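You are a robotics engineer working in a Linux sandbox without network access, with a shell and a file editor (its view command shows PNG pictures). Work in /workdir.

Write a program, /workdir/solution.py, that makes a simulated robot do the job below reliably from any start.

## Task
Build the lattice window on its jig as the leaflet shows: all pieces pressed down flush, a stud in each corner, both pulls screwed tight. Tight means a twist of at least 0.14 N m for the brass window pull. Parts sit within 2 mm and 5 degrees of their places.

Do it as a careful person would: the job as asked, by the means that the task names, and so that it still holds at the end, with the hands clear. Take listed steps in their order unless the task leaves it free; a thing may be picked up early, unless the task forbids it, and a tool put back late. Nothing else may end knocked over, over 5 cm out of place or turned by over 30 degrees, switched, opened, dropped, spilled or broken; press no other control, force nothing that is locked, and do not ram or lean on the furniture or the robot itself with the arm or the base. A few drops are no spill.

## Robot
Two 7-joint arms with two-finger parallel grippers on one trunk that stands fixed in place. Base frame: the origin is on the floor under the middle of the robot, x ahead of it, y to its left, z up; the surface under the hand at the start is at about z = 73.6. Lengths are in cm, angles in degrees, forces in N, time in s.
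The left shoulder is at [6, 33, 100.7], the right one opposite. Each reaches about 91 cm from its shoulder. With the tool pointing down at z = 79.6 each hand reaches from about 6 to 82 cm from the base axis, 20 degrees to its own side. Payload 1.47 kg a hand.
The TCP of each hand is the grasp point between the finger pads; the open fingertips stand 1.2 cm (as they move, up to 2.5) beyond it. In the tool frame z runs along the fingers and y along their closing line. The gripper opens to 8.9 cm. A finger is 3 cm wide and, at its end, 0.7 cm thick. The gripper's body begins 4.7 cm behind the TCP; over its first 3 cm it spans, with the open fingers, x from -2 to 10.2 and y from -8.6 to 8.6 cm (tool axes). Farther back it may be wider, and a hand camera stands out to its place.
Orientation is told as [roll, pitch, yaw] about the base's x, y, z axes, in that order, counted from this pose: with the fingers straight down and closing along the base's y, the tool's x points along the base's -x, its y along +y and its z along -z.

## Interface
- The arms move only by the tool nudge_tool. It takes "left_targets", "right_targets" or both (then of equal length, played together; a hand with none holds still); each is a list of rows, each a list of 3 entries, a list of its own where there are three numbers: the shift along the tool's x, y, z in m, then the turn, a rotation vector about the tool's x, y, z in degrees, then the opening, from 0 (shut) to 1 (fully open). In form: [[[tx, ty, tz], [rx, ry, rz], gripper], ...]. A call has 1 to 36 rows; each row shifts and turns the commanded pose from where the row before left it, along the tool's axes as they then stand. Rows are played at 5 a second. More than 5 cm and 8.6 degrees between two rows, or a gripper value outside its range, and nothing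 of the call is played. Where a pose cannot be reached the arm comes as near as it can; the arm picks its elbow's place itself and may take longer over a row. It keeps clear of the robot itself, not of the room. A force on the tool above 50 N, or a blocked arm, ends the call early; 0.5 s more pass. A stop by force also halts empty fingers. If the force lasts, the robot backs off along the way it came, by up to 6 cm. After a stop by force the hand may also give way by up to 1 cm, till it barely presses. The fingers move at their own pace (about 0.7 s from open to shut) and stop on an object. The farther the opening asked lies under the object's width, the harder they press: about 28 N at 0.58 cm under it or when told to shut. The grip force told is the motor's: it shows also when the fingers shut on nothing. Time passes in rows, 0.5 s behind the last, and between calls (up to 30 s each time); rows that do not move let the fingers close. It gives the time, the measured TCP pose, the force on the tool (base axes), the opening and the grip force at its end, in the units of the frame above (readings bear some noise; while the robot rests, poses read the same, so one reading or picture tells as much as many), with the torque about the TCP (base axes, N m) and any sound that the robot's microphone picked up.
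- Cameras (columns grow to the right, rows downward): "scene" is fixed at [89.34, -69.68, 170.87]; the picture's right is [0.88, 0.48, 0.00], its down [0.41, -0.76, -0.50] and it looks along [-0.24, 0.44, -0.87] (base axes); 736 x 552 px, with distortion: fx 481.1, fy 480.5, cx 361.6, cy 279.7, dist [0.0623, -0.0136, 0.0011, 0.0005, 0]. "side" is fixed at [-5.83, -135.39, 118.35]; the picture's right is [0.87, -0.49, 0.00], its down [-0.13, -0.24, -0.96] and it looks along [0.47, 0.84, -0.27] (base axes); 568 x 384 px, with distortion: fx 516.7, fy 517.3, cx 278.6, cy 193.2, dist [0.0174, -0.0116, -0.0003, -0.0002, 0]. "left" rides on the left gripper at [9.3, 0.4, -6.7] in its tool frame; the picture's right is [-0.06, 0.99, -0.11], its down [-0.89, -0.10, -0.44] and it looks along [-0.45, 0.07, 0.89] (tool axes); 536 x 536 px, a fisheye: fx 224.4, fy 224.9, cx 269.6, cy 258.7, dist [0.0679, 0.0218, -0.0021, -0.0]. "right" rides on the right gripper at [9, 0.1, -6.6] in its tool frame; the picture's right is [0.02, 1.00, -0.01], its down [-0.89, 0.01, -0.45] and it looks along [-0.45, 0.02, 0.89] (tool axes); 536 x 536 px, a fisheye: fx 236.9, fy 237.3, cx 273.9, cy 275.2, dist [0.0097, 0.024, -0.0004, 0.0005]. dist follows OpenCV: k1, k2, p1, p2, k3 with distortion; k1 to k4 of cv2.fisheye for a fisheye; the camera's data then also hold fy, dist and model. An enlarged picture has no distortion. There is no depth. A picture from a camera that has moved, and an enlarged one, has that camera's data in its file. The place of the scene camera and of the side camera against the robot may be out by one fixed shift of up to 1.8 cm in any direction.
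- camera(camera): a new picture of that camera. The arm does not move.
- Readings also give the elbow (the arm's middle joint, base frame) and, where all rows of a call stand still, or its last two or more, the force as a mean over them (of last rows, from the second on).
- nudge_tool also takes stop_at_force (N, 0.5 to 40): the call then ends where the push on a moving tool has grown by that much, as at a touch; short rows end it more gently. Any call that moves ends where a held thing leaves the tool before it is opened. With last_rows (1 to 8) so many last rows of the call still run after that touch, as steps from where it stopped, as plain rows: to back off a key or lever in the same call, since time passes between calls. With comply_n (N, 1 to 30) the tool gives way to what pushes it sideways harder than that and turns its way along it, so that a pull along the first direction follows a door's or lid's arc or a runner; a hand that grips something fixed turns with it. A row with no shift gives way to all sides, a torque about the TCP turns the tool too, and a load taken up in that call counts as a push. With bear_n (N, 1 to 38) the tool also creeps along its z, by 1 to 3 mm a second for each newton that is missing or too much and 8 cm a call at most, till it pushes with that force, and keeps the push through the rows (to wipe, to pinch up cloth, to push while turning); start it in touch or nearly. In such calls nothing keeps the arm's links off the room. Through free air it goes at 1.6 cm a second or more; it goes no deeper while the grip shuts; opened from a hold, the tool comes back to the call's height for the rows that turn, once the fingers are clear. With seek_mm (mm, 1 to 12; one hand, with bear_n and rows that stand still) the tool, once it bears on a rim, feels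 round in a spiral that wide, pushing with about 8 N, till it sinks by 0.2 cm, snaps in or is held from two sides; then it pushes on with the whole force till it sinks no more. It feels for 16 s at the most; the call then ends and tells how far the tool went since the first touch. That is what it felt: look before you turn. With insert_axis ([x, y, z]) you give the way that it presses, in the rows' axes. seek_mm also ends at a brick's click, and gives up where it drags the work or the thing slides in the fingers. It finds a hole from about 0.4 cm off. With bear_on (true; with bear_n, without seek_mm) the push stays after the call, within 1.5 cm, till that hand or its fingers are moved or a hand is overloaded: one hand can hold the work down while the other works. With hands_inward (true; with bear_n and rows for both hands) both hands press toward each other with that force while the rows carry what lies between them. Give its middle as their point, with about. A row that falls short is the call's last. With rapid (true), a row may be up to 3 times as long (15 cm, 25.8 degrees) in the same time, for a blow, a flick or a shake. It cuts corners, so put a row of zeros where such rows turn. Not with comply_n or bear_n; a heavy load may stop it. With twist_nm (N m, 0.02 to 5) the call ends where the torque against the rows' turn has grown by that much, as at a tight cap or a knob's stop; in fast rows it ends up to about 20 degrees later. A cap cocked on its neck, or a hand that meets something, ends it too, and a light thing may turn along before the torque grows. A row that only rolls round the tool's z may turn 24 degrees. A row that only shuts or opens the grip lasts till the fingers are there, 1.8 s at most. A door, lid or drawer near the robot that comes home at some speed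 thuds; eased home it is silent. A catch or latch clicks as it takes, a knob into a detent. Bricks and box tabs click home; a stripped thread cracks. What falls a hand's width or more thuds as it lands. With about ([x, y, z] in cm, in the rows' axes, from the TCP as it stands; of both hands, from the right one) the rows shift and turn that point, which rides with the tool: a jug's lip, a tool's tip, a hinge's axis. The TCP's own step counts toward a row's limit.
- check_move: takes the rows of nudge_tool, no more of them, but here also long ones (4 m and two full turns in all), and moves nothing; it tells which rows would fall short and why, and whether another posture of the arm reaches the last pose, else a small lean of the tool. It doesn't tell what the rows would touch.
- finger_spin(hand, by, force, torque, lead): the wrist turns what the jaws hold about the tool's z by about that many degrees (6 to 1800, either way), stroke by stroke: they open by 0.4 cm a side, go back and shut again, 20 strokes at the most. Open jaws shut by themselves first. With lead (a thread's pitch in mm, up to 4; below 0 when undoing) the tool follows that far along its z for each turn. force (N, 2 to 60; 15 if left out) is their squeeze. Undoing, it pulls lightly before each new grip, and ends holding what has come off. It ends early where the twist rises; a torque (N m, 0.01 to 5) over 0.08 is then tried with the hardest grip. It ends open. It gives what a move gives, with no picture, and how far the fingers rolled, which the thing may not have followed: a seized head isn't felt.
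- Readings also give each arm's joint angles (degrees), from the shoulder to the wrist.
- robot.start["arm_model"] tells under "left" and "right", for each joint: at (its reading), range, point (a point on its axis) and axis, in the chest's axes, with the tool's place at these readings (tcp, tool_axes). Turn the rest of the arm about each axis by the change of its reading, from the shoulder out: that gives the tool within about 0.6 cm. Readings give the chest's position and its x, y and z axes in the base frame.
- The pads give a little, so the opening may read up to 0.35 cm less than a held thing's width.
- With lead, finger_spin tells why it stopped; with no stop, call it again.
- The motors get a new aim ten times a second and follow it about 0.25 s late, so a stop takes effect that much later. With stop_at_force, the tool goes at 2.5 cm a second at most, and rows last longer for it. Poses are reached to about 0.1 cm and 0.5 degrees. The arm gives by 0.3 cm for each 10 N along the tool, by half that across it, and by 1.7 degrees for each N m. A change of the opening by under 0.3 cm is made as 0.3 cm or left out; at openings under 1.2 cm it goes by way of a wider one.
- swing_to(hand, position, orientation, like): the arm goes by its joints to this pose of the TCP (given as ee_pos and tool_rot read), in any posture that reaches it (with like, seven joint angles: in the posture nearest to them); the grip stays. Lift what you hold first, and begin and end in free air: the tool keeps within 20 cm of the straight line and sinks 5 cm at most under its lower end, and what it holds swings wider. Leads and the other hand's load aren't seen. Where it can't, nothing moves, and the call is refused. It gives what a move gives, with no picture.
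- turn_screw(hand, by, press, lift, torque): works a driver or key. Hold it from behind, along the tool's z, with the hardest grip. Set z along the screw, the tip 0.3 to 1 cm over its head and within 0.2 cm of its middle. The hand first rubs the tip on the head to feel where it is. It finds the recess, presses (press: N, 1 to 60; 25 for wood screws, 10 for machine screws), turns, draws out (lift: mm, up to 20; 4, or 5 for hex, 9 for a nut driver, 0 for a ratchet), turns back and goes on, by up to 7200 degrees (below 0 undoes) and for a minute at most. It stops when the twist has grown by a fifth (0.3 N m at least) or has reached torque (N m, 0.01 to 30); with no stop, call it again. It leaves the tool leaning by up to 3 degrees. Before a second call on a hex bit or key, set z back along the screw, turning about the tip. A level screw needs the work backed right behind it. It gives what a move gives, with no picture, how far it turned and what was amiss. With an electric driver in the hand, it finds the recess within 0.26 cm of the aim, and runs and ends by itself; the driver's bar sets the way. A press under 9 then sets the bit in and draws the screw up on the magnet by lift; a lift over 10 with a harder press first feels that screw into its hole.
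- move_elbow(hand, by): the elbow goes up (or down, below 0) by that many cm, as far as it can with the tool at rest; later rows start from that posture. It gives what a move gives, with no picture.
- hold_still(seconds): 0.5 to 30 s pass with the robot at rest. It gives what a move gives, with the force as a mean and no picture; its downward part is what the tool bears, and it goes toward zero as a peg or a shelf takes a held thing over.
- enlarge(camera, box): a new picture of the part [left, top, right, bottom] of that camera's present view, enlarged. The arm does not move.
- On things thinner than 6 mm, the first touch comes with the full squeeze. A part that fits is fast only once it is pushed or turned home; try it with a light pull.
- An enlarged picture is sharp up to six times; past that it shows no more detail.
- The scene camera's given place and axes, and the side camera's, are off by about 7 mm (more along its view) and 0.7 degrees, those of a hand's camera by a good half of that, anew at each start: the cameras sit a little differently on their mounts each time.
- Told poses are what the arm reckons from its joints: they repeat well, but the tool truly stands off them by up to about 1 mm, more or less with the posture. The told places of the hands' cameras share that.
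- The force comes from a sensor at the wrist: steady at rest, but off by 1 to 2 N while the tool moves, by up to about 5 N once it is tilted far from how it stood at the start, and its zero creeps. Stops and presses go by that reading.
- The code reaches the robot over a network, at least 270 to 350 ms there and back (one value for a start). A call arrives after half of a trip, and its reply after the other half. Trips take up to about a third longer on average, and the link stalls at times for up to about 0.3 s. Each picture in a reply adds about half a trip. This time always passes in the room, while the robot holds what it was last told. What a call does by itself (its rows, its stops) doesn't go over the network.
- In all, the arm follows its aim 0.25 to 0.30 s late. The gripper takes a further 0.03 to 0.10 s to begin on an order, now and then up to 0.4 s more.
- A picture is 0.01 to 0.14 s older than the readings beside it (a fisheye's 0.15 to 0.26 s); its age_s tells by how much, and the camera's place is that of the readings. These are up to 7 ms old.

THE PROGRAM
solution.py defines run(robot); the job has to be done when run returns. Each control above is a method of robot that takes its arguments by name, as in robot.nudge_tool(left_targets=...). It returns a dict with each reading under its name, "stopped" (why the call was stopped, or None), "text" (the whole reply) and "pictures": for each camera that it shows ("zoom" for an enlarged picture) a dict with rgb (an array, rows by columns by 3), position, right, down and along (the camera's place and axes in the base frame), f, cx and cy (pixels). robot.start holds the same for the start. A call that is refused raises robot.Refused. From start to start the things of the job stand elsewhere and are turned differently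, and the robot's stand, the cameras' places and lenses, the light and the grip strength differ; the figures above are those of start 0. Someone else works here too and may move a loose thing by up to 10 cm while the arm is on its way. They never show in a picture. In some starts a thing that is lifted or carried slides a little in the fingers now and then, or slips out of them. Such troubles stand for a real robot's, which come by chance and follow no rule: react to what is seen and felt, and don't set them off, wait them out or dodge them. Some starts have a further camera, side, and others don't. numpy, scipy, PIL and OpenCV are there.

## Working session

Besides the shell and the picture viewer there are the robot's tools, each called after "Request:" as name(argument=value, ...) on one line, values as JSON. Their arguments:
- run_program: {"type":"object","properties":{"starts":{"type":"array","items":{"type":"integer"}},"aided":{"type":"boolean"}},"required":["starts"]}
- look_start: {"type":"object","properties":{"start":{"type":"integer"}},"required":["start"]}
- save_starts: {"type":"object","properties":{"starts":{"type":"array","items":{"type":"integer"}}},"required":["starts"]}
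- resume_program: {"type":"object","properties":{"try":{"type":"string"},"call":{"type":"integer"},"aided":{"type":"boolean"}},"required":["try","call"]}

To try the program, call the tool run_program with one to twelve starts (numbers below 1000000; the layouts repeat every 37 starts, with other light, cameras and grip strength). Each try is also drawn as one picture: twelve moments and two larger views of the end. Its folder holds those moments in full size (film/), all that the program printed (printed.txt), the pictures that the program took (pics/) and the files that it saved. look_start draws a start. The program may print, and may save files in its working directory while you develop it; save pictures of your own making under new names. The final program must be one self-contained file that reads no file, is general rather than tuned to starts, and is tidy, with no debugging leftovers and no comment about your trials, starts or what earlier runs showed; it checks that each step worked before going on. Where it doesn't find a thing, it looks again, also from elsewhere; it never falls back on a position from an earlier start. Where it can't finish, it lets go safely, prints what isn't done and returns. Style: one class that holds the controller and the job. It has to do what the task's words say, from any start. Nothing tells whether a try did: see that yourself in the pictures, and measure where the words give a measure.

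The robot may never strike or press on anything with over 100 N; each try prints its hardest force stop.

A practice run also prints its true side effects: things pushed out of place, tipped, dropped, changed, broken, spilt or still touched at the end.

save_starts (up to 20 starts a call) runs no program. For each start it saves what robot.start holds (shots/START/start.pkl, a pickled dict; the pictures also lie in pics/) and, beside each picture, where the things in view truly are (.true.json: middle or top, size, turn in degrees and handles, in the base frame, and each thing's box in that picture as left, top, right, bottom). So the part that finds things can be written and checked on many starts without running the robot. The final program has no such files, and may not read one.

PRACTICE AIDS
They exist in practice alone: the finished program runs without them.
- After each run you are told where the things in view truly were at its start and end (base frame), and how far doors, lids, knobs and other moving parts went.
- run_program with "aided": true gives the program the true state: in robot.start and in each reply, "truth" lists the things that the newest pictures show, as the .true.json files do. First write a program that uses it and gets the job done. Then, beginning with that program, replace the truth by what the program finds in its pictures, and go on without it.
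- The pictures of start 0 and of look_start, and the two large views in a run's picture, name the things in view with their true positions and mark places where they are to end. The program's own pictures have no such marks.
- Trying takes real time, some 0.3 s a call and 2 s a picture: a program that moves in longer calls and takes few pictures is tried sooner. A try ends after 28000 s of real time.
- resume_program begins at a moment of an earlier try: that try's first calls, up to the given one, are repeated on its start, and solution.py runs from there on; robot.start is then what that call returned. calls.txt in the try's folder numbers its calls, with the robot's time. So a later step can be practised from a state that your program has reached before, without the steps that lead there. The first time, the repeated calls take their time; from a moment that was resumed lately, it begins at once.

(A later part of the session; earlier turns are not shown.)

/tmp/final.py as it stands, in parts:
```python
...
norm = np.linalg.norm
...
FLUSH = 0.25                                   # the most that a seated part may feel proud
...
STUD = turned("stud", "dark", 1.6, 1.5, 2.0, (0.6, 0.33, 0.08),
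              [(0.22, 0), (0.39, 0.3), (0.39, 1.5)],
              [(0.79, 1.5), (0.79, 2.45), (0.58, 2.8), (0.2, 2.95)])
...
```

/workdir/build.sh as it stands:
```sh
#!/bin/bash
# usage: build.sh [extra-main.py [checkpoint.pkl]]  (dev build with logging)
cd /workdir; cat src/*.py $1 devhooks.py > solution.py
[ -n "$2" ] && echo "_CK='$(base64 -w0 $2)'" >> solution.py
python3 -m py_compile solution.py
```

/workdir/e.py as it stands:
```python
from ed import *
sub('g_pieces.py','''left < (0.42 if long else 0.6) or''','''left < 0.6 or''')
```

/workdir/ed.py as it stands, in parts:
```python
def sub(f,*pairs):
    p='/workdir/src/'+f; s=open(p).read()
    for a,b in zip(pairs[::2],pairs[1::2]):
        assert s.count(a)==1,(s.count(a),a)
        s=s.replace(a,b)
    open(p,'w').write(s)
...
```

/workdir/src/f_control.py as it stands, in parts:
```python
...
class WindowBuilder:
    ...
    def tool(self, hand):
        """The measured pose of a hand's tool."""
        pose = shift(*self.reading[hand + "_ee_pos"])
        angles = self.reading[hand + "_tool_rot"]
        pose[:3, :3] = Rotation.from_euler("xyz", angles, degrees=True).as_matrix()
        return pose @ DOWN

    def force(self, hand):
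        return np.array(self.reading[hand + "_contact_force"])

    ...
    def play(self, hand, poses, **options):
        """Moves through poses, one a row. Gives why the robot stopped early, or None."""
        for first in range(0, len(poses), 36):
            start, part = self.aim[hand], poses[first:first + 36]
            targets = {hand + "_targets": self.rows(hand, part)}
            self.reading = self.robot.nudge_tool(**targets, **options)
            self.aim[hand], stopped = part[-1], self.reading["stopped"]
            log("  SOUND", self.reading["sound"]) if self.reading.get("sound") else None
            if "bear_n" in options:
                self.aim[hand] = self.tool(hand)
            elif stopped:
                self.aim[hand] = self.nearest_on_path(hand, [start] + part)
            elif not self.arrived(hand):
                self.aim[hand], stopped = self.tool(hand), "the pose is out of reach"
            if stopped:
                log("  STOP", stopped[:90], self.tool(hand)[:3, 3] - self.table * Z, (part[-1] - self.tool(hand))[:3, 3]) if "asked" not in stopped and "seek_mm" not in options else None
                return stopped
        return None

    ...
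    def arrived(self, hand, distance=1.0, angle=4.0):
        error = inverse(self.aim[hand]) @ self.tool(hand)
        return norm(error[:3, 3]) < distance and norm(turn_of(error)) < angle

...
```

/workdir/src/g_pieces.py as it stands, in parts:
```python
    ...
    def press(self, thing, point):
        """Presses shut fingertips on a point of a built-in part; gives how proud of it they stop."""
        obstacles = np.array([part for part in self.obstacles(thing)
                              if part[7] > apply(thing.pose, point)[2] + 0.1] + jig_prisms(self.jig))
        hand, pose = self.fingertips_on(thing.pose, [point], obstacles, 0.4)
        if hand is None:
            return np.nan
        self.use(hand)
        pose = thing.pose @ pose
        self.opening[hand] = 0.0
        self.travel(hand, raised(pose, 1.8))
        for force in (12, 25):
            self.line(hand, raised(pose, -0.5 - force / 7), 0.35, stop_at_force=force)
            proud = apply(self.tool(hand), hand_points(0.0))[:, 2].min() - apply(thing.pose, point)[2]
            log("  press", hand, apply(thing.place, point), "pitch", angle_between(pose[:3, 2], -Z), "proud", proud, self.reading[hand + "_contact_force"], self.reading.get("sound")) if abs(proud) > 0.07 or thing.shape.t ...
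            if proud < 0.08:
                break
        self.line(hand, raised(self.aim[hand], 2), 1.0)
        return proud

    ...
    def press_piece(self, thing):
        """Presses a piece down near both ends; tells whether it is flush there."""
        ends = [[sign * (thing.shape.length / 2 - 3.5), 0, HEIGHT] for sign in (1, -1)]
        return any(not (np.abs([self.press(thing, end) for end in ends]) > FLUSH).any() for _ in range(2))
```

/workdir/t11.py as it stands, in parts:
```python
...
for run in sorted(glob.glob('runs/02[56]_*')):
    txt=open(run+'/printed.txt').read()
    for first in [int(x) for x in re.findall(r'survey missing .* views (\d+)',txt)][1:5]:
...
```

```bash
cd /workdir && grep -E "press (left|right)" runs/0{19,22,25,26,40}_*/printed.txt | grep -vE " 1\.8 ?\]" | awk '{for(i=1;i<=NF;i++) if($i=="proud" && ($(i+1)>0.07 || $(i+1)<-0.2)) print}' | sed 's/printed.txt//; s/runs.//' | cut -c1-130 | head -50; echo;  grep -E "press (left|right)" runs/0{19,22,25,26,40}_*/printed.txt | grep -vE " 1\.8 ?\]" | wc -l; awk '/^\[498\]/,/^\[620\]/' runs/025_start13/printed.txt | cut -c1-150 | head -24
```

```text
025_start10/:[1184]   press left [  9.8  -13.8    3.25] pitch 38.0 proud -0.23 [1.0, -0.4, 14.1] None
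026_start14/:[1279]   press left [  9.8  -13.8    3.25] pitch 38.0 proud -0.38 [0.4, 0.8, 0.2] None
026_start14/:[1488]   press left [ 9.8  13.8   3.25] pitch 0.0 proud -0.35 [-0.2, 0.9, 0.2] None
026_start41/:[1642]   press right [ 0.  13.8  4.1] pitch 20.0 proud 0.09 [-1.3, -1.9, 0.4] None
026_start41/:[1644]   press right [ 0.  13.8  4.1] pitch 20.0 proud 0.09 [-1.9, -2.2, 2.7] None

199
[498]   STOP the pose is out of reach [ 74.68 -11.69   6.43] [-0.18  0.03 -2.37]
[498]   press left [  4.6 -11.5   1.8] pitch 38.0 proud 0.61 [-7.0, 3.5, 24.0] None
[499]   STOP the pose is out of reach [ 74.46 -11.72   6.46] [0.22 0.03 1.97]
[499] SETBACK 1 
[534]   wood long lattice bar [74.24 -2.18 73.09] 95.46 [0.63]
[547] inspect piece long lattice bar [74.24 -2.18 73.99] [0.26 0.16 0.27 0.08 0.91 0.83 0.12 0.46 0.49 0.48 0.1  0.25] -> 0 [-0.03  0.05  1.  ] view 6
[547] survey missing [] views 56
[547] plan long lattice bar 1.91 [4.6 0.  0. ] 0
[547] take long lattice bar left (6.6, 0, 28, 1.35, 0.5) 2.8
[572]   closed  1.2 [-0.   -0.02 -0.11]
[576]   in hand [0.03 0.   0.  ] [-0.    0.   -0.24] 1.0
[576]   jig seen [ 0.01  0.06 -0.01] [-0.   -0.05  0.02] 0.81
[585]   lowered left 0.44 [ 0.02 -0.05] [0.0, -0.1, 0.8] None
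[603] plan short frame piece 0.28 [ 0.  13.8  0. ] 0
[603] take short frame piece left (-2.3, 0, 0, 1.05, 0.5) 4.0
[622]   closed  2.39 [ 0.01  0.04 -0.05]
[627]   in hand [-0.02 -0.    0.  ] [ 0.   -0.   -0.16] 1.0
[627]   jig seen [-0.08 -0.01  0.01] [-0.04 -0.01 -0.01] 0.68
[646]   SOUGHT [0.05 0.   0.66] [-0.04  0.09 -0.01] it sank and bears again, or is
[646]   lowered left -0.01 [-0.04  0.09] [0.3, 0.1, -0.3] None
[663] plan short frame piece 0.28 [  0.  -13.8   0. ] 0
[663] take short frame piece right (-2.3, 0, 0, 1.05, 0.5) 4.0
[679]   closed  2.39 [-0.02 -0.03 -0.01]
[686]   in hand [ 0. -0.  0.] [ 0.   -0.    0.09] 1.0
```

Request:
resume_program(try="040_start50", call=279, aided=true)

```text
start 50: the program ran to its end; ended at 526 s after 1 calls; force stops 0; side effects: lw long is still touched; picture: runs/042_start50/film.png
truly, at the start (base frame, cm): long frame piece middle [66.4, 35.4, 74.7], turned 2.0 degrees; long frame piece middle [60.8, 22.8, 74.7], turned 5.0 degrees; long lattice bar middle [73.5, -47.0, 74.7], turned -171.0 degrees; long lattice bar middle [72.7, -32.4, 74.7], turned 175.0 degrees; long lattice bar middle [61.9, 49.5, 74.7], turned 22.0 degrees; short frame piece middle [63.7, -56.4, 74.7], turned -23.0 degrees; short frame piece middle [58.9, 29.6, 74.7], turned -3.0 degrees; short lattice bar middle [67.4, -26.5, 74.7], turned 3.0 degrees; short lattice bar middle [66.3, -36.4, 74.7], turned -5.0 degrees; short lattice bar middle [78.2, -41.0, 74.7], turned -1.0 degrees; short lattice bar middle [66.4, 17.6, 74.7], turned 11.0 degrees; short lattice bar middle [67.9, -19.7, 74.7], turned -177.0 degrees; iron corner stud middle [46.6, -2.9, 75.3], turned -34.0 degrees; iron corner stud middle [55.0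, 10.8, 75.3], turned 98.0 degrees; iron corner stud middle [48.4, 16.4, 75.3], turned 93.0 degrees; iron corner stud middle [50.2, -20.2, 75.3], turned -16.0 degrees
truly, at the end (base frame, cm): long frame piece middle [79.0, 0.1, 75.9], turned -85.0 degrees; long frame piece middle [59.4, -1.7, 75.9], turned -85.0 degrees; long lattice bar middle [64.6, -1.2, 75.9], turned -85.0 degrees; long lattice bar middle [69.2, -0.8, 75.9], turned -85.0 degrees; long lattice bar middle [61.9, 49.5, 79.6], turned 22.0 degrees; short frame piece middle [63.7, -56.4, 74.7], turned -23.0 degrees; short frame piece middle [58.9, 29.6, 74.7], turned -3.0 degrees; short lattice bar middle [67.4, -26.5, 74.7], turned 3.0 degrees; short lattice bar middle [66.3, -36.4, 74.7], turned -5.0 degrees; short lattice bar middle [78.2, -41.0, 74.7], turned -1.0 degrees; short lattice bar middle [66.4, 17.6, 74.7], turned 11.0 degrees; short lattice bar middle [67.9, -19.7, 74.7], turned -177.0 degrees; iron corner stud middle [46.6, -2.9, 75.3], turned -34.0 degrees; iron corner stud middle [55.0, 10.8, 75.3], turned 98.0 degrees; iron corner stud middle [48.4, 16.4, 75.3], turned 93.0 degrees; iron corner stud middle [51.2, -25.0, 74.6], turned 11.0 degrees
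{'name': 'long frame piece', 'centre': [79.0, 0.1, 75.9], 'size': [30.0, 2.4, 1.8], 'yaw': -85.0, 'tilt': 0, 'foot_top_z': [75.0, 76.8]}
{'name': 'long frame piece', 'centre': [59.4, -1.7, 75.9], 'size': [30.0, 2.4, 1.8], 'yaw': -85.0, 'tilt': 0, 'foot_top_z': [75.0, 76.8]}
{'name': 'long lattice bar', 'centre': [64.6, -1.2, 75.9], 'size': [30.0, 1.2, 1.8], 'yaw': -85.0, 'tilt': 0, 'foot_top_z': [75.0, 76.8]}
{'name': 'long lattice bar', 'centre': [69.2, -0.8, 75.9], 'size': [30.0, 1.2, 1.8], 'yaw': -85.0, 'tilt': 0, 'foot_top_z': [75.0, 76.8]}
{'name': 'long lattice bar', 'centre': [61.9, 49.5, 79.6], 'size': [30.0, 1.2, 1.8], 'yaw': 22.0, 'tilt': 0, 'foot_top_z': [78.7, 80.5]}
None None [58.69, 48.21, 82.14] [-0.3, 27.7, -157.9]
```

Request:
resume_program(try="040_start50", call=280, aided=true)

```text
start 50: the program ran to its end; ended at 532 s after 1 calls; force stops 0; side effects: lw long is still touched; picture: runs/043_start50/film.png
truly, at the start (base frame, cm): long frame piece middle [66.4, 35.4, 74.7], turned 2.0 degrees; long frame piece middle [60.8, 22.8, 74.7], turned 5.0 degrees; long lattice bar middle [73.5, -47.0, 74.7], turned -171.0 degrees; long lattice bar middle [72.7, -32.4, 74.7], turned 175.0 degrees; long lattice bar middle [61.9, 49.5, 74.7], turned 22.0 degrees; short frame piece middle [63.7, -56.4, 74.7], turned -23.0 degrees; short frame piece middle [58.9, 29.6, 74.7], turned -3.0 degrees; short lattice bar middle [67.4, -26.5, 74.7], turned 3.0 degrees; short lattice bar middle [66.3, -36.4, 74.7], turned -5.0 degrees; short lattice bar middle [78.2, -41.0, 74.7], turned -1.0 degrees; short lattice bar middle [66.4, 17.6, 74.7], turned 11.0 degrees; short lattice bar middle [67.9, -19.7, 74.7], turned -177.0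 degrees; iron corner stud middle [46.6, -2.9, 75.3], turned -34.0 degrees; iron corner stud middle [55.0, 10.8, 75.3], turned 98.0 degrees; iron corner stud middle [48.4, 16.4, 75.3], turned 93.0 degrees; iron corner stud middle [50.2, -20.2, 75.3], turned -16.0 degrees
truly, at the end (base frame, cm): long frame piece middle [78.9, 0.0, 75.9], turned -85.0 degrees; long frame piece middle [59.4, -1.7, 75.9], turned -85.0 degrees; long lattice bar middle [64.6, -1.2, 75.9], turned -85.0 degrees; long lattice bar middle [69.2, -0.8, 75.9], turned -85.0 degrees; long lattice bar middle [73.8, -0.9, 79.4], turned -85.0 degrees; short frame piece middle [63.7, -56.4, 74.7], turned -23.0 degrees; short frame piece middle [58.9, 29.6, 74.7], turned -3.0 degrees; short lattice bar middle [67.4, -26.5, 74.7], turned 3.0 degrees; short lattice bar middle [66.3, -36.4, 74.7], turned -5.0 degrees; short lattice bar middle [78.2, -41.0, 74.7], turned -1.0 degrees; short lattice bar middle [66.4, 17.6, 74.7], turned 11.0 degrees; short lattice bar middle [67.9, -19.7, 74.7], turned -177.0 degrees; iron corner stud middle [46.6, -2.9, 75.3], turned -34.0 degrees; iron corner stud middle [55.0, 10.8, 75.3], turned 98.0 degrees; iron corner stud middle [48.4, 16.4, 75.3], turned 93.0 degrees; iron corner stud middle [51.2, -25.0, 74.6], turned 11.0 degrees
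{'name': 'long frame piece', 'centre': [78.9, 0.0, 75.9], 'size': [30.0, 2.4, 1.8], 'yaw': -85.0, 'tilt': 0, 'foot_top_z': [75.0, 76.8]}
{'name': 'long frame piece', 'centre': [59.4, -1.7, 75.9], 'size': [30.0, 2.4, 1.8], 'yaw': -85.0, 'tilt': 0, 'foot_top_z': [75.0, 76.8]}
{'name': 'long lattice bar', 'centre': [64.6, -1.2, 75.9], 'size': [30.0, 1.2, 1.8], 'yaw': -85.0, 'tilt': 0, 'foot_top_z': [75.0, 76.8]}
{'name': 'long lattice bar', 'centre': [69.2, -0.8, 75.9], 'size': [30.0, 1.2, 1.8], 'yaw': -85.0, 'tilt': 0, 'foot_top_z': [75.0, 76.8]}
{'name': 'long lattice bar', 'centre': [73.8, -0.9, 79.4], 'size': [30.0, 1.2, 1.8], 'yaw': -85.0, 'tilt': 11, 'foot_top_z': [75.6, 83.1]}
None None [73.5, 3.02, 81.83] [0.0, 28.0, 95.2]
```

```bash
cd /workdir && PYTHONPATH=/workdir python3 - <<'E'
from ed import *
sub('g_pieces.py', '''            if proud < 0.08:
                break''', '''            if not 0.08 < proud < (1.2 if thing.shape is STUD else 0.4):
                break''',
'''        """Presses shut fingertips on a point of a built-in part; gives how proud of it they stop."""''',
'''        """Presses shut fingertips on a point of a built-in part; gives how proud of it they stop.

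        A part that sticks in its seat is pressed harder, one that lies on top of it is not.
        """''',
'''        return any(not (np.abs([self.press(thing, end) for end in ends]) > FLUSH).any() for _ in range(2))''',
'''        return not any(abs(self.press(thing, end)) > FLUSH for end in ends)''')
sub('f_control.py', '''            elif not self.arrived(hand):
                self.aim[hand], stopped = self.tool(hand), "the pose is out of reach"''',
'''            elif norm(self.force(hand)) < 8 and not self.arrived(hand):
                self.aim[hand], stopped = self.tool(hand), "the pose is out of reach"''')
E
./build.sh && python3 final.py && cat src/a_geometry.py src/c_vision.py
```

```text
1908 lines; long: []
unused globals []
unknown self attrs set()
"""Builds the lattice window on its jig with a two-armed robot.

Lengths are in cm, angles in degrees and poses are 4 x 4 matrices. Every part
is a set of convex solids, and is located by fitting its outline to the
pictures of the hand cameras.
"""
import functools
import itertools
import operator
from types import SimpleNamespace as Record

import cv2
import numpy as np
from scipy import ndimage
from scipy.optimize import linear_sum_assignment
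from scipy.spatial.distance import cdist
from scipy.spatial.transform import Rotation

X, Y, Z = np.eye(3)
inverse = np.linalg.inv
norm = np.linalg.norm


# ---------------------------------------------------------------- geometry

def shift(x, y, z):
    pose = np.eye(4)
    pose[:3, 3] = x, y, z
    return pose


def turn(vector):
    """The pose that turns by a rotation vector."""
    pose = np.eye(4)
    pose[:3, :3] = cv2.Rodrigues(np.radians(np.asarray(vector, float)))[0]
    return pose


def turn_of(pose):
    return Rotation.from_matrix(pose[:3, :3]).as_rotvec(degrees=True)


def turn_between(a, b):
    """The smallest rotation vector that takes direction a to direction b."""
    axis = np.cross(a, b)
    angle = np.degrees(np.arctan2(norm(axis), np.dot(a, b)))
    if norm(axis) < 1e-9:
        axis = np.cross(a, X if abs(a[0]) < 0.9 else Y)
    return axis / norm(axis) * angle


def angle_between(a, b):
    return norm(turn_between(a, b))


def heading(vector):
    return np.degrees(np.arctan2(vector[1], vector[0]))


def wrap(angle):
    return (angle + 180) % 360 - 180


def apply(pose, points):
    return np.asarray(points, float) @ pose[:3, :3].T + pose[:3, 3]


def raised(pose, height):
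    return shift(0, 0, height) @ pose


def spun(pose, point, angle):
    """The pose turned about the upright through a point."""
    return shift(*point) @ turn(angle * Z) @ shift(*-point) @ pose


def nudged(pose, change):
    """The pose shifted and turned by six numbers, in its own axes."""
    return pose @ shift(*change[:3]) @ turn(change[3:6])


def blend(start, goal, count):
    """So many evenly spaced poses after start, the last of them the goal."""
    move, twist = goal[:3, 3] - start[:3, 3], turn_of(inverse(start) @ goal)
    return [shift(*move * k / count) @ start @ turn(twist * k / count) for k in range(1, count + 1)]


def spaced(start, goal, step):
    """Poses after start up to the goal, a step apart at the most; none if the two coincide."""
    return blend(start, goal, int(np.ceil(norm((goal - start)[:3, 3]) / step - 1e-6)))


def box(xs, ys, zs):
    return np.array(list(itertools.product(xs, ys, zs)), float)


def lathe(*rings):
    """A round convex solid from (radius, height) rings."""
    angles = np.arange(20) * np.pi / 10
    return np.array([[r * np.cos(a), r * np.sin(a), z] for r, z in rings for a in angles])


# ---------------------------------------------------------------- pictures

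def camera_pose(picture):
    pose = shift(*picture["position"])
    axes = np.column_stack([picture["right"], picture["down"], picture["along"]])
    pose[:3, :3] = Rotation.from_matrix(axes).as_matrix()
    return pose


def make_view(picture):
    """A picture with its camera and a channel and a mask for each material."""
    rgb = cv2.GaussianBlur(picture["rgb"].astype(np.float32), (0, 0), 0.7)
    red, green, blue = cv2.split(rgb)
    high, low = rgb.max(2), rgb.min(2)
    grey = (low > 0.72 * high) & (low > 45)
    if grey.sum() < 100:
        grey = np.ones_like(grey)
    grey &= low >= np.percentile(low[grey], 40)
    blue = blue * float(np.percentile(red[grey] / (blue[grey] + 1), 35))
    green = green * float(np.percentile(red[grey] / (green[grey] + 1), 35))
    tint = np.log(np.dstack([(red + 4) / (blue + 4), (red + 4) / (green + 4)]))
    level = max(float(np.median(low[grey])), 100.0)
    warmth = (red - blue) / (red + blue + 25)
    channels = {"warm": red - blue, "white": low, "dark": -np.minimum(high, 0.8 * level)}
    masks = {"warm": warmth > 0.13, "dark": high < 0.27 * level}
    lens = {key: value for key, value in picture.items() if key != "rgb"}
    pose = camera_pose(picture)
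    return Record(lens=lens, told=pose, pose=pose, rgb=rgb, level=level, tint=tint, channels=channels,
                  masks=masks, clear=np.ones(low.shape, bool))


def project(view, points, pose=None):
    """The pixels at which points of the base frame appear."""
    pose = view.pose if pose is None else pose
    x, y, z = np.moveaxis((np.asarray(points) - pose[:3, 3]) @ pose[:3, :3], -1, 0)
    lens = view.lens
    if lens.get("model") == "fisheye":
        radius = np.hypot(x, y) + 1e-9
        angle = np.minimum(np.arctan2(radius, z), 1.6)
        scale = angle * np.polyval([*lens["dist"][::-1], 1], angle ** 2) / radius
    else:
        scale = 1 / np.maximum(z, 0.05 * np.hypot(x, y) + 1e-6)
        if lens.get("model") == "radial":
            square = np.minimum((x * x + y * y) * scale ** 2, 2)
            scale = scale * (1 + square * (lens["dist"][0] + square * lens["dist"][1]))
    return np.stack([x * scale * lens["f"] + lens["cx"],
                     y * scale * lens.get("fy", lens["f"]) + lens["cy"]], -1)


def sample(image, pixels):
    """An image's values at a list or grid of pixels; zero outside it."""
    pixels = np.asarray(pixels, np.float32)
    if pixels.size == 0:
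        return np.zeros(pixels.shape[:-1], np.float32)
    values = cv2.remap(np.asarray(image, np.float32), pixels.reshape(len(pixels), -1, 2),
                       None, cv2.INTER_LINEAR)
    return values.reshape(pixels.shape[:-1] + image.shape[2:])


def grown(mask, pixels):
    disc = cv2.getStructuringElement(cv2.MORPH_ELLIPSE, (2 * pixels + 1, 2 * pixels + 1))
    return cv2.dilate(mask.astype(np.uint8), disc) > 0


def rim(view, solid, spacing):
    """Points along the outline of a convex solid, and the outline's direction at each."""
    rays = solid - view.pose[:3, 3]
    middle = (rays / norm(rays, axis=1, keepdims=True)).mean(0)
    local = rays @ turn(turn_between(Z, middle))[:3, :3]
    flat = local[:, :2] / np.maximum(local[:, 2:], 1e-3) * 1000
    corners = solid[cv2.convexHull(flat.astype(np.float32), returnPoints=False).ravel()]
    sides = np.roll(corners, -1, 0) - corners
    counts = np.ceil(norm(sides, axis=1) / spacing + 1e-6).astype(int)
    side = np.repeat(np.arange(len(corners)), counts)
    steps = sides[side] / counts[side, None]
    index = np.arange(len(side)) - (np.cumsum(counts) - counts)[side]
    return corners[side] + steps * index[:, None], steps


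def silhouette(view, solids, pose=np.eye(4)):
    mask = np.zeros(view.clear.shape, np.uint8)
    for solid in solids:
        pixels = project(view, rim(view, apply(pose, solid), 1.0)[0])
        cv2.fillPoly(mask, [np.round(pixels * 8).astype(np.int32)], 1, shift=3)
    return mask > 0


def within(view, solids, points):
    """Which points a view shows inside the outline of one of the convex solids."""
    rays = points - view.pose[:3, 3]
    inside = np.zeros(len(points), bool)
    for solid in solids:
        corners, sides = rim(view, solid, 100)
        walls = np.cross(corners - view.pose[:3, 3], sides)
        inside |= (rays @ walls.T > 0.003 * norm(walls, axis=1)).all(1)
    return inside


def match_outline(view, shape, pose, reach, hidden=None):
    """Pairs points on a shape's outline with the picture's edges, within reach (cm) of them."""
    solids = [apply(pose, solid) for solid in shape.solids]
    rims = [rim(view, solid, shape.spacing) for solid in solids]
    steps = np.vstack([step for _, step in rims])
    points = np.vstack([start for start, _ in rims]) + steps / 2
    pixels = project(view, points)
    along = project(view, points + 0.05 * steps) - pixels
    normals = along[:, ::-1] * [1, -1] / (norm(along, axis=1, keepdims=True) + 1e-12)
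    usable = view.clear if hidden is None else view.clear & ~hidden
    keep = sample(silhouette(view, solids), pixels + 2 * normals) < 0.5
    keep &= (sample(usable, pixels) > 0.99) & ~within(view, solids, points)
    points, pixels, normals = points[keep], pixels[keep], normals[keep]
    match = Record(view=view, points=points, pixels=pixels, normals=normals, sought=len(points))
    if not len(points):
        return match
    limit = np.clip(reach * view.lens["f"] / norm(points - view.pose[:3, 3], axis=1), 3, 60)
    offsets = np.arange(-np.ceil(limit.max()) - 2, np.ceil(limit.max()) + 2.1, 0.5)
    lines = pixels[:, None] + offsets[:, None] * normals[:, None]
    profile = sample(view.channels[shape.material], lines)
    valid = sample(usable, lines) > 0.99
    drop = (profile[:, :-4] - profile[:, 4:]) * (valid[:, :-4] & valid[:, 4:])
    before, here, after = drop[:, :-2], drop[:, 1:-1], drop[:, 2:]
    offsets = offsets[3:-3]
    nearness = 1 - 0.6 * (offsets / limit[:, None]) ** 2
    score = here * nearness * ((here >= before) & (here >= after) & (nearness >= 0.4))
    row, best = np.arange(len(points)), score.argmax(1)
    before, here, after = before[row, best], here[row, best], after[row, best]
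    offset = offsets[best] + 0.25 * (after - before) / np.maximum(2 * here - before - after, 1e-3)
    found = (score[row, best] > 0) & (here > max(7, 0.25 * np.percentile(here, 80)))
    match.points = apply(inverse(pose), points[found])
    match.pixels = (pixels + offset[:, None] * normals)[found]
    match.normals = normals[found]
    return match


def misses(match, pose, camera=None):
    """By how many pixels each matched point lies outside its edge."""
    pixels = project(match.view, apply(pose, match.points), camera)
    return ((pixels - match.pixels) * match.normals).sum(1)


def solve(residuals, values, spread, steps=3):
    """Robust least squares on pixel residuals; each value is expected within its spread of zero."""
    values, spread = np.array(values, float), np.maximum(spread, 1e-4)
    for _ in range(steps):
        miss = residuals(values)
        if len(miss) < 6:
            break
        slopes = np.column_stack([(residuals(values + 1e-3 * step) - miss) * 1e3
                                  for step in np.eye(len(values))])
        scale = max(0.7, 1.5 * np.median(np.abs(miss)))
        weights = 0.2 / scale ** 2 / (1 + (miss / (2 * scale)) ** 2) ** 2
        normal = slopes.T @ (slopes * weights[:, None]) + np.diag(spread ** -2.0)
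        values -= np.linalg.solve(normal, slopes.T @ (weights * miss) + values / spread ** 2)
    return values


def fit_outlines(sights, pose, spread, reaches):
    """Refines a pose from (view, shape, hidden mask) triples.

    Also gives the share of the visible outline that lies on edges.
    """
    change = np.zeros(7)

    def residuals(values):
        moved = nudged(pose, values)
        return np.concatenate([misses(match, moved) for match in matches]) + values[6]

    for reach in reaches:
        matches = [match_outline(view, shape, nudged(pose, change), reach, hidden)
                   for view, shape, hidden in sights]
        change = solve(residuals, change, [*spread, 0.15])
    sought = max(sum(match.sought for match in matches), 15)
    return nudged(pose, change), (np.abs(residuals(change)) < 2.5).sum() / sought
```

```bash
cd /workdir && cat src/d_finding.py src/e_room.py; sed -n 100,112p src/b_models.py
```

```text
# ---------------------------------------------------------------- finding things

def plan_grid(xs, ys, z, cell):
    """Points of a level plane; rows run along x and columns along y."""
    x, y = np.meshgrid(np.arange(*xs, cell), np.arange(*ys, cell), indexing="ij")
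    return np.stack([x, y, np.full_like(x, z)], -1)


def find_jig(view, height):
    """Searches a view from above for the pattern of white guides on their dark board."""
    cell, half = 0.3, 70
    x, y = view.pose[:2, 3]
    guesses = []
    for z in height + np.array([-1.5, 0, 1.5]):
        grid = plan_grid((x - 42, x + 42), (y - 48, y + 48), z + 0.6, cell)
        plan = sample(view.channels["white"], project(view, grid))
        plan = cv2.morphologyEx(plan, cv2.MORPH_TOPHAT, np.ones((11, 11)))
        plan = cv2.GaussianBlur(plan, (0, 0), 1)
        for yaw in range(-90, 90, 2):
            pattern = np.zeros((2 * half + 1,) * 2, np.float32)
            for solid in GUIDES.solids:
                corners = apply(turn(yaw * Z), solid)[:, 1::-1] / cell + half
                cv2.fillConvexPoly(pattern, cv2.convexHull(np.round(corners).astype(np.int32)), 1)
            scores = cv2.matchTemplate(plan, pattern, cv2.TM_CCOEFF)
            _, score, _, (column, row) = cv2.minMaxLoc(scores)
            guesses.append((score, *grid[row + half, column + half, :2], z, yaw))
    _, x, y, z, yaw = max(guesses)
    return fit_outlines([(view, GUIDES, None)], shift(x, y, z) @ turn(yaw * Z),
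                        [1, 1, 2, 0.5, 0.5, 3], (0.8, 0.5, 0.3, 0.2))


def calibrate(views, jig, height_spread):
    """Finds the jig's pose and how a hand camera truly sits, from views of the guides."""
    values = np.zeros(11)

    def placed(values):
        return nudged(jig, [*values[6:9], 0, 0, values[9]])

    def residuals(values):
        return values[10] + np.concatenate(
            [misses(match, placed(values), nudged(match.view.told, values)) for match in matches])

    for reach in (1.0, 0.7, 0.4, 0.25, 0.15):
        for view in views:
            view.pose = nudged(view.told, values)
        matches = [match_outline(view, GUIDES, placed(values), reach) for view in views]
        values = solve(residuals, values, [0.4] * 3 + [0.5] * 3 + [2, 2, height_spread, 3, 0.3])
    share = (np.abs(residuals(values)) < 1.5).sum() / max(sum(m.sought for m in matches), 1)
    return placed(values), nudged(np.eye(4), values), share


def agreement(views, images, grid):
    """The mean of per-view images at the points of a grid, and how many views see each point."""
    total, count = np.zeros(grid.shape[:-1], np.float32), np.zeros(grid.shape[:-1], np.float32)
    for view, image in zip(views, images):
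        pixels = project(view, grid)
        seen = sample(view.clear, pixels) > 0.99
        total += seen * sample(image, pixels)
        count += seen
    return total / np.maximum(count, 1), count


def sweep(plan, yaws):
    """Yields a plan turned so that each yaw runs along its rows, with the way back."""
    side = int(np.hypot(*plan.shape)) + 2
    for yaw in yaws:
        cos, sin = np.cos(np.radians(yaw)), np.sin(np.radians(yaw))
        back = np.array([[sin, cos, 0], [cos, -sin, 0]])
        back[:, 2] = np.array(plan.shape[::-1]) / 2 - back[:, :2] @ [side / 2, side / 2]
        flags = cv2.INTER_LINEAR | cv2.WARP_INVERSE_MAP
        yield yaw, cv2.warpAffine(plan, back, (side, side), flags=flags), back


def find_leaflet(views, jig):
    """The middle of the leaflet's lower edge, x pointing behind it; a long dark-to-white step."""
    cell, (x, y, z) = 0.3, jig[:3, 3]
    grid = plan_grid((x + 8, x + 38), (y - 55, y + 55), z - 0.8, cell)
    images = [np.log(np.maximum(view.channels["white"] * ~view.masks["warm"], 90)) for view in views]
    plan = sum(sign * agreement(views, images, grid + 0.5 * sign * X)[0] for sign in (1, -1))
    local = np.abs(apply(inverse(jig), grid))
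    plan *= (np.abs(plan) < 1.2) & ((local[..., 0] > 13.5) | (local[..., 1] > 17))
    guesses = []
    for yaw, turned_plan, back in sweep(np.clip(plan, -0.4, 0.4), np.arange(60, 120, 0.75)):
        _, score, _, at = cv2.minMaxLoc(cv2.blur(turned_plan, (int(42 / cell), 2)))
        guesses.append((score, yaw, *(back @ [*at, 1])[::-1] * cell + grid[0, 0, :2]))
    score, yaw, x, y = max(guesses)
    log("leaflet", score, x, y, yaw - 90)
    return shift(x, y, z - BOARD) @ turn((yaw - 90) * Z) if score > 0.12 else None


def covered(view, things, material="warm"):
    """The part of a view that known things of a material fill."""
    mask = np.zeros(view.clear.shape, bool)
    for thing in things:
        if thing.shape.material == material:
            mask |= silhouette(view, thing.shape.solids, thing.pose)
    return mask


def fill_of(views, shape, pose):
    """The share of a shape's silhouette that shows wood."""
    masks = [silhouette(view, shape.solids, pose) & view.clear for view in views]
    wood = sum((mask & view.masks["warm"]).sum() for view, mask in zip(views, masks))
    return wood / max(sum(mask.sum() for mask in masks), 50)


def rolled(shape, pose, quarters):
    """A piece's pose after it is rolled by quarter turns on the plane that it lies on."""
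    height = shape.width if quarters % 2 else shape.height
    return pose @ shift(0, 0, height / 2) @ turn(90 * quarters * X) @ shift(0, 0, -shape.height / 2)


def quarters_of(pose):
    """By how many quarter turns a piece lies rolled."""
    return int(round(heading([pose[2, 2], pose[2, 1]]) / 90)) % 4


def fit_wooden(views, shape, pose, others, level=True, reaches=(0.8, 0.4, 0.2)):
    """Fits a wooden thing near a pose; gives the pose and a score from 0 to 1."""
    line = apply(pose, np.outer(np.linspace(-0.5, 0.5, 9) * shape.length, X))
    views = [view for view in views if sample(view.clear, project(view, line)).mean() > 0.2]
    views = sorted(views, key=lambda view: norm((view.pose - pose)[:2, 3]))[:4]
    if not views:
        return pose, 0.0
    sights = [(view, shape, grown(covered(view, others), 1)) for view in views]
    spread = [1, 1, 0.05, 0.2, 0.1, 4] if level else [1, 1, 1, 12, 5, 5]
    pose, share = fit_outlines(sights, pose, spread, reaches)
    return pose, share * fill_of(views, shape, pose)


def wood_guesses(views, shapes, known, xs, ys, floor):
    """Places where rectangles of the shapes match the wood seen just above a floor, best first."""
    cell = 0.2
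    grid = plan_grid(xs, ys, floor + HEIGHT / 2, cell)
    plan = agreement(views, [view.masks["warm"] for view in views], grid)[0] ** 3
    plan *= 1 - 0.65 * agreement(views, [covered(view, known) for view in views], grid)[0] ** 3
    guesses = []
    for yaw, turned_plan, back in sweep(plan, np.arange(0, 180, 1.5)):
        for shape in shapes:
            length, width = int(shape.length / cell) | 1, int(shape.width / cell + 0.5) | 1
            inner, wider, longer = (cv2.boxFilter(turned_plan, -1, size, normalize=False) for size in
                                    ((length, width), (length, width + 8), (length + 14, width)))
            score = (inner / (length * width) - 0.8 * (wider - inner) / (8 * length)
                     - 0.5 * (longer - inner) / (14 * width))
            while True:
                _, best, _, (u, v) = cv2.minMaxLoc(score)
                if best < 0.3:
                    break
                score[max(v - 8, 0):v + 9, max(u - 60, 0):u + 61] = 0
                x, y = (back @ [u, v, 1])[::-1] * cell + grid[0, 0, :2]
                guesses.append((best, shape, shift(x, y, floor) @ turn(yaw * Z)))
    return [guess[1:] for guess in sorted(guesses, key=lambda guess: -guess[0])]


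def coincide(shape, pose, thing):
    """Whether a wooden shape at a pose would largely lie inside a known thing."""
    if thing.shape.turned:
        return False
    line = np.outer(np.linspace(-0.5, 0.5, 15) * shape.length, X) + shape.height / 2 * Z
    local = np.abs(apply(inverse(thing.pose) @ pose, line) - thing.shape.height / 2 * Z)
    return (local < [thing.shape.length / 2, thing.shape.width / 2 + 0.5, 1.4]).all(1).mean() > 0.35


def unmoved(thing, earlier):
    """Whether a piece lies upright just where it lay before."""
    ends = np.outer([-0.5, 0.5], thing.shape.length * X)
    local = np.abs(apply(inverse(earlier.pose) @ thing.pose, ends))
    return (np.abs(local - ends[1]) < [0.5, 0.25, 0.3]).all() and not quarters_of(earlier.pose)


def find_wooden(views, wanted, known, xs, ys, floor, level=True):
    """Finds as many of the wanted wooden shapes as the views show, level or lying anyhow."""
    wanted, found, tried = list(wanted), [], []
    shapes = list({shape.name: shape for shape in wanted}.values())
    for shape, guess in wood_guesses(views, shapes, known, xs, ys, floor) if wanted else []:
        spare = [index for index, other in enumerate(wanted) if other is shape]
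        rivals = known + found + [thing for thing in tried if thing.shape is shape]
        if not spare or len(tried) > 5 or any(coincide(shape, guess, thing) for thing in rivals):
            continue
        reaches = (0.8, 0.4, 0.2) if level else (1.2, 0.9, 0.6, 0.4, 0.2)
        fits = [fit_wooden(views, shape, rolled(shape, guess, quarters), known + found, level, reaches)
                for quarters in ([0] if level or shape is RACK else np.arange(0, 4, 0.5))]
        pose, score = max(fits, key=lambda fit: fit[1] - 0.03 * bool(quarters_of(fit[0])))
        log("  wood", shape.name, pose[:3, 3], heading(pose[:3, 0]), np.array([f[1] for f in fits])) if score < 0.7 or not level else None
        taken = any(coincide(shape, pose, thing) for thing in known + found)
        if score > (0.58 if level else 0.65) and not taken:
            found.append(Record(shape=shape, pose=pose, place=None))
            del wanted[spare[0]]
        else:
            tried.append(Record(shape=shape, pose=guess))
    return found


def yellowness(view, things):
    """How much yellower each pixel on a wooden thing's top is than that wood; NaN elsewhere."""
    image = np.full(view.clear.shape, np.nan)
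    for shape, pose in [(thing.shape, thing.pose) for thing in things if not thing.shape.turned]:
        face = box((-0.5, 0.5), (-0.5, 0.5), (1,)) * [shape.length - 0.3, shape.width - 0.3, shape.height]
        top = silhouette(view, [face], pose) & view.clear & view.masks["warm"]
        if top.sum() > 50 and not quarters_of(pose):
            yellow = view.tint[top] @ [1, -3]
            image[top] = np.fmin(image[top], yellow - np.median(yellow))
    return image


def evidence(view, shape, others):
    """For each pixel, from -1 to 1, how much it looks like a stud or a pull."""
    if shape is STUD:
        shade = -view.channels["dark"] + 1.5 * np.maximum(view.channels["warm"] - 14, 0)
        image = np.clip((0.36 * view.level - shade) / (0.16 * view.level), -1, 1)
        regions, _ = ndimage.label(image < 0.3)
        glints = (np.bincount(regions.ravel()) < (0.11 * view.lens["f"]) ** 2)[regions]
        image[glints & (regions > 0) & (view.channels["warm"] < 30)] = 0.3
        greenness = -cv2.GaussianBlur(view.tint[..., 1], (0, 0), view.lens["f"] / 400)
        image = np.minimum(image, np.maximum((0.1 - greenness) / 0.06, -1))
    else:
        image = np.where(view.masks["warm"], 1.0, -1.0)
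        image[view.masks["dark"] & (view.channels["warm"] < 18)] = -0.2
    explained = grown(covered(view, others, shape.material), int(1 + view.lens["f"] / 250))
    image = np.where(explained, np.minimum(image, 0.1), image)
    if shape is PULL:
        yellow = yellowness(view, others)
        pulls = [other for other in others if other.shape is PULL]
        bare = ~np.isnan(yellow) & ~grown(covered(view, pulls), 2)
        image[bare] = np.clip((yellow[bare] - 0.18) / 0.12, -1, 1)
    return (image * view.clear).astype(np.float32)


def still_there(views, thing, others):
    """Whether views show a thing where it belongs; true also where they don't show that spot."""
    shape, alike = thing.shape, []
    for view in sorted(views, key=lambda view: norm((view.pose - thing.pose)[:2, 3]))[:2]:
        looks = evidence(view, shape, others) > 0 if shape.turned else view.masks["warm"]
        solids = shape.solids[-1:] if shape.turned else shape.solids
        alike.extend(looks[silhouette(view, solids, thing.pose) & view.clear])
    log("  THERE?", shape.name, len(alike), np.mean(alike)) if len(alike) and np.mean(alike) < (0.5 if shape.turned else 0.85) else None
    return len(alike) < 100 or np.mean(alike) > (0.25 if shape.turned else 0.6)


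def head_of(thing):
    return apply(thing.pose, thing.shape.head * Z)


def axis_pose(shape, head, axis):
    """The pose of a stud or pull with its head at a point and its axis along a direction."""
    return (shift(*head) @ turn(heading(axis) * Z) @ turn(angle_between(Z, axis) * Y)
            @ shift(0, 0, -shape.head))


def pixel_size(view, point):
    """How many cm a pixel of an enlarged view covers at a point."""
    local = apply(inverse(view.pose), point)
    return norm(local) * max(local[2] / norm(local), 0.3) ** 1.5 / view.lens["f"]


def support(views, images, shape, pose):
    """The evidence inside a small shape's silhouette, as square cm a view."""
    vertices = corners_of(shape, pose)
    cuts = np.cumsum([len(solid) for solid in shape.solids])[:-1]
    total = 0.0
    for view, image in zip(views, images):
        pixels = project(view, vertices)
        left, top = np.clip(pixels.min(0), 0, None).astype(int)
        right, bottom = np.clip(pixels.max(0) + 2, 0, None).astype(int)
        patch = image[top:bottom, left:right]
        if patch.size:
            mask = np.zeros(patch.shape, np.uint8)
            for part in np.split(((pixels - [left, top]) * 8).astype(np.int32), cuts):
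                cv2.fillConvexPoly(mask, cv2.convexHull(part), 1, shift=3)
            total += (patch * mask).sum() * view.pixel ** 2
    return total / len(views)


def contrast(view, image, shape, pose):
    """From 0 to 1, how much more a silhouette looks like its shape than the band around it does."""
    inside = silhouette(view, shape.solids, pose)
    band = grown(inside, int(np.clip(0.6 / view.pixel, 3, 30))) & ~inside
    if not inside.any():
        return 0.0
    return (image[inside] > -0.5).mean() - (image[band] > 0.2).mean()


def fit_turned(views, shape, head, others, table):
    """Finds how a stud or pull lies whose head is near a point; gives its pose and a score."""
    images = [evidence(view, shape, others) for view in views]
    for view in views:
        view.pixel = pixel_size(view, head)
    vertices = np.vstack(shape.solids)

    def worth(head, axis):
        pose = axis_pose(shape, head, axis)
        sunk = max(0, table - 0.15 - apply(pose, vertices)[:, 2].min())
        return support(views, images, shape, pose) - 2 * sunk, head, axis

    def climb(best, sizes, leaning=True):
        for size in sizes:
            sideways = turn(turn_between(Z, best[2]))[:3, :2].T if leaning else ()
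            for move, lean in [(way, 0) for way in (X, Y, Z)] + [(0, way) for way in sideways]:
                for sign in (size, -size):
                    axis = best[2] + sign * lean
                    trial = worth(best[1] + sign * move, axis / norm(axis))
                    if trial[0] > best[0]:
                        best = trial
                        break
        return best

    axes = [Z, -Z] + [(turn(yaw * Z) @ turn(tilt * Y))[:3, 2]
                      for tilt in (40, 85, 135) for yaw in range(0, 360, 45)]
    fine, value = (0.2, 0.15, 0.1, 0.1, 0.06, 0.04, 0.03, 0.02), operator.itemgetter(0)
    head = climb(worth(head, Z), (0.6, 0.4, 0.3))[1]
    trials = sorted((climb(worth(head, axis), (0.4, 0.3, 0.2)) for axis in axes), key=value)
    leaning = max((climb(trial, fine) for trial in trials[-4:]), key=value)
    standing = max((climb(worth(leaning[1], axis), fine, False) for axis in (Z, -Z)), key=value)
    pose = axis_pose(shape, *(standing if standing[0] > 0.965 * leaning[0] else leaning)[1:])
    return pose, float(np.mean([contrast(view, image, shape, pose) for view, image in zip(views, images)]))


def track_turned(view, image, shape, pose):
    """Shifts a stud or pull sideways onto its evidence; gives the pose and a score."""
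    view.pixel = pixel_size(view, pose[:3, 3])
    for size, way in itertools.product((0.2, 0.2, 0.1, 0.05, 0.025, 0.012), (X, Y)):
        pose = max((shift(*sign * size * way) @ pose for sign in (0, 1, -1)),
                   key=lambda trial: support([view], [image], shape, trial))
    return pose, contrast(view, image, shape, pose)


def fit_held_turned(view, shape, hold):
    """How the hand truly holds a stud or pull, if it has plainly slid in the fingers."""
    guess = view.tool @ inverse(hold)
    pose, share = fit_outlines([(view, shape, None)], guess, [0.4, 0.03, 0.1, 0.5, 6, 0],
                               (0.6, 0.4, 0.25, 0.12))
    log("  in hand", (inverse(guess) @ pose)[:3, 3], turn_of(inverse(guess) @ pose), share)
    return inverse(pose) @ view.tool if share > 0.7 and norm((pose - guess)[:3, 3]) > 0.25 else hold


def find_hole(view, mouth, hidden):
    """Where a view shows the mouth of a hole that is expected at a point; None if nowhere."""
    pose, share = max((fit_outlines([(view, disc, hidden)], shift(*mouth), [0.4, 0.4, 0, 0, 0, 0],
                                    (0.6, 0.4, 0.2, 0.1)) for disc in MOUTHS), key=lambda fit: fit[1])
    log("  hole", pose[:3, 3] - mouth, share, "view", view.index)
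    return pose[:3, 3] if share > 0.6 else None


def turned_guesses(views, shape, known, xs, ys, table):
    """Points that look like the head of a stud or pull from several views, best first."""
    cell = 0.2
    images = [evidence(view, shape, known) for view in views]
    size, guesses = shape.width / cell, []
    for height in np.arange(0.8, 5.7, 0.6):
        grid = plan_grid(xs, ys, table + height, cell)
        plan, count = agreement(views, images, grid)
        plan = ((plan + 1) / 2) ** 2
        score = cv2.GaussianBlur(plan, (0, 0), 0.25 * size) - cv2.GaussianBlur(plan, (0, 0), 0.8 * size)
        score *= np.interp(count, [0, 1, 2], [0, 0.5, 1])
        peaks = (score == ndimage.maximum_filter(score, 11)) & (score > 0.13)
        guesses += zip(score[peaks], grid[peaks])
    heads = []
    for score, head in sorted(guesses, key=lambda guess: -guess[0]):
        if all(norm((head - other) * [1, 1, 0.5]) > 0.9 * shape.width for _, other in heads):
            heads.append((score, head))
    return heads[:25]


# ---------------------------------------------------------------- room for the hand

@functools.lru_cache(maxsize=None)
def hand_points(opening):
    """Points on the undersides of the fingers, gripper, camera and wrist, in the tool's frame."""
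    pad, tip = opening / 2, tip_depth(opening)
    across, links = np.linspace(-1.5, 1.5, 9), np.linspace(0, 1, 6)[:, None]
    side = np.vstack([
        box(across, (pad, pad + 0.35, pad + 0.7), (tip, tip - 0.55)),
        box(across, (pad, pad + 0.9, pad + 1.25), (tip - 1.1,)),
        box(across[::2], (pad, pad + 1.25), (tip - 2, tip - 3, tip - 4.3)),
        *[(1 - links) * [1.5 * x, pad + 1.5, tip - 4.3] + links * [x, 6.3 + 0.26 * opening, tip - 7.4]
          for x in (-1, 1)]])
    return np.vstack([side, side * [1, -1, 1],
                      box((-2, 0, 2), np.linspace(-5.5, 5.5, 7), (-4.8,)),
                      box((-5.2,), (-1.7, 0, 1.7), (-9, -13.5)),
                      box((9.2, 10.2), (-1.6, 0, 1.6), (-5.9,)),
                      box((7.6, 11.7), (-1.6, 0, 1.6), (-7.9,)),
                      lathe((5.5, -19), (6.5, -24), (6.5, -28))[::2]])


def prism(middle, direction, half_length, half_width, radius, top):
    """An obstacle: a rounded rectangle that stands on the table."""
    yaw = np.radians(heading(direction))
    return [*middle[:2], np.cos(yaw), np.sin(yaw), half_length, half_width, radius, top]


def prisms_of(thing):
    shape, pose = thing.shape, thing.pose
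    if shape.turned:
        return [prism(apply(pose, solid).mean(0), pose[:3, 2],
                      np.ptp(solid[:, 2]) / 2 * norm(pose[:2, 2]) * 0.6, 0, solid[:, 0].max(),
                      apply(pose, solid)[:, 2].max()) for solid in shape.solids]
    across = np.cross(Z, pose[:3, 0])
    cuts = np.linspace(-0.5, 0.5, 2 if abs(pose[2, 0]) < 0.01 else 7) * shape.length
    parts = [apply(pose, box(ends, (-shape.width / 2, shape.width / 2), (0, shape.height)))
             for ends in zip(cuts, cuts[1:])]
    return [prism(part.mean(0), pose[:3, 0], (cuts[1] - cuts[0]) / 2, np.ptp(part @ across) / 2,
                  0, part[:, 2].max()) for part in parts]


def jig_prisms(jig):
    solids = GUIDES.solids + [box((-12.2, 12.2), (-16.2, 16.2), (0,))]
    return [prism(apply(jig, solid).mean(0), jig[:3, 0], *np.ptp(solid[:, :2], axis=0) / 2,
                  0, apply(jig, solid)[:, 2].max()) for solid in solids]


def gap_to(prisms, points):
    """The least distance of points from obstacles, below zero inside one; 3 cm at the most."""
    points = points[points[:, 2] < prisms[:, 7].max() + 3]
    if not len(points):
        return 3.0
    middle = points[:, :2].mean(0)
    span = norm(points[:, :2] - middle, axis=1).max() + norm(prisms[:, 4:6], axis=1) + 4
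    x, y, cos, sin, length, width, radius, top = prisms[norm(prisms[:, :2] - middle, axis=1) < span].T
    dx, dy, above = points[:, :1] - x, points[:, 1:2] - y, points[:, 2:] - top
    a, b = np.abs(dx * cos + dy * sin) - length, np.abs(dy * cos - dx * sin) - width
    beside = np.hypot(np.maximum(a, 0), np.maximum(b, 0)) + np.minimum(np.maximum(a, b), 0) - radius
    gaps = np.hypot(np.maximum(beside, 0), np.maximum(above, 0)) + np.minimum(np.maximum(beside, above), 0)
    return float(gaps.min(initial=3.0))


def backed(pose, distance):
    """A tool's pose raised along its finger pads, as nearly straight up as they allow."""
    up = Z - pose[2, 1] * pose[:3, 1]
    return shift(*distance * up / norm(up)) @ pose


def bar_grasp(along, yaw, pitch, depth, top=HEIGHT):
    """The tool's pose in a piece's frame, its lowest corner so deep under the piece's top."""
    tip = [along, 0, top - depth + 1.5 * np.sin(np.radians(pitch))]
    return tool_pose(tip, yaw, pitch) @ shift(0, 0, -2.5)


def hole(shape, pose, cost, place=None):
    """A target for a stud or pull, from the pose that it has when seated there."""
    mouth = apply(pose, shape.pin * Z)
    return Record(pose=pose, place=place, mouth=mouth, surface=mouth[2], leeway=shape.pin - 0.5,
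                  spins=range(0, 360, 15), cost=cost)


def tipped(shape, pose, angle):
    """A piece's pose when it is tipped over one of its long lower edges."""
    edge = -np.sign(angle) * shape.width / 2
    return pose @ shift(0, edge, 0) @ turn(angle * X) @ shift(0, -edge, 0)


    """The fingers, their links and the gripper's body, in the tool's frame."""
    pad, tip = opening / 2, tip_depth(opening)
    finger = [box((-1.5, 1.5), (pad, pad + 0.7), (tip - 1.1, tip)),
              box((-1.5, 1.5), (pad, pad + 1.25), (tip - 4.3, tip - 1.1)),
              np.vstack([box((-1.5, 1.5), (pad, pad + 1.5), (tip - 4.3,)),
                         box((-1.0, 1.0), (pad, 6.3 + 0.26 * opening), (-6.5, tip - 7.4))])]
    body = np.vstack([box((-2.2, 2.2), (-5.4, 5.4), (-4.5,)), box((-3.3, 3.3), (-6, 6), (-13,))])
    return [solid * [1, side, 1] for solid in finger for side in (1, -1)] + [body]
```

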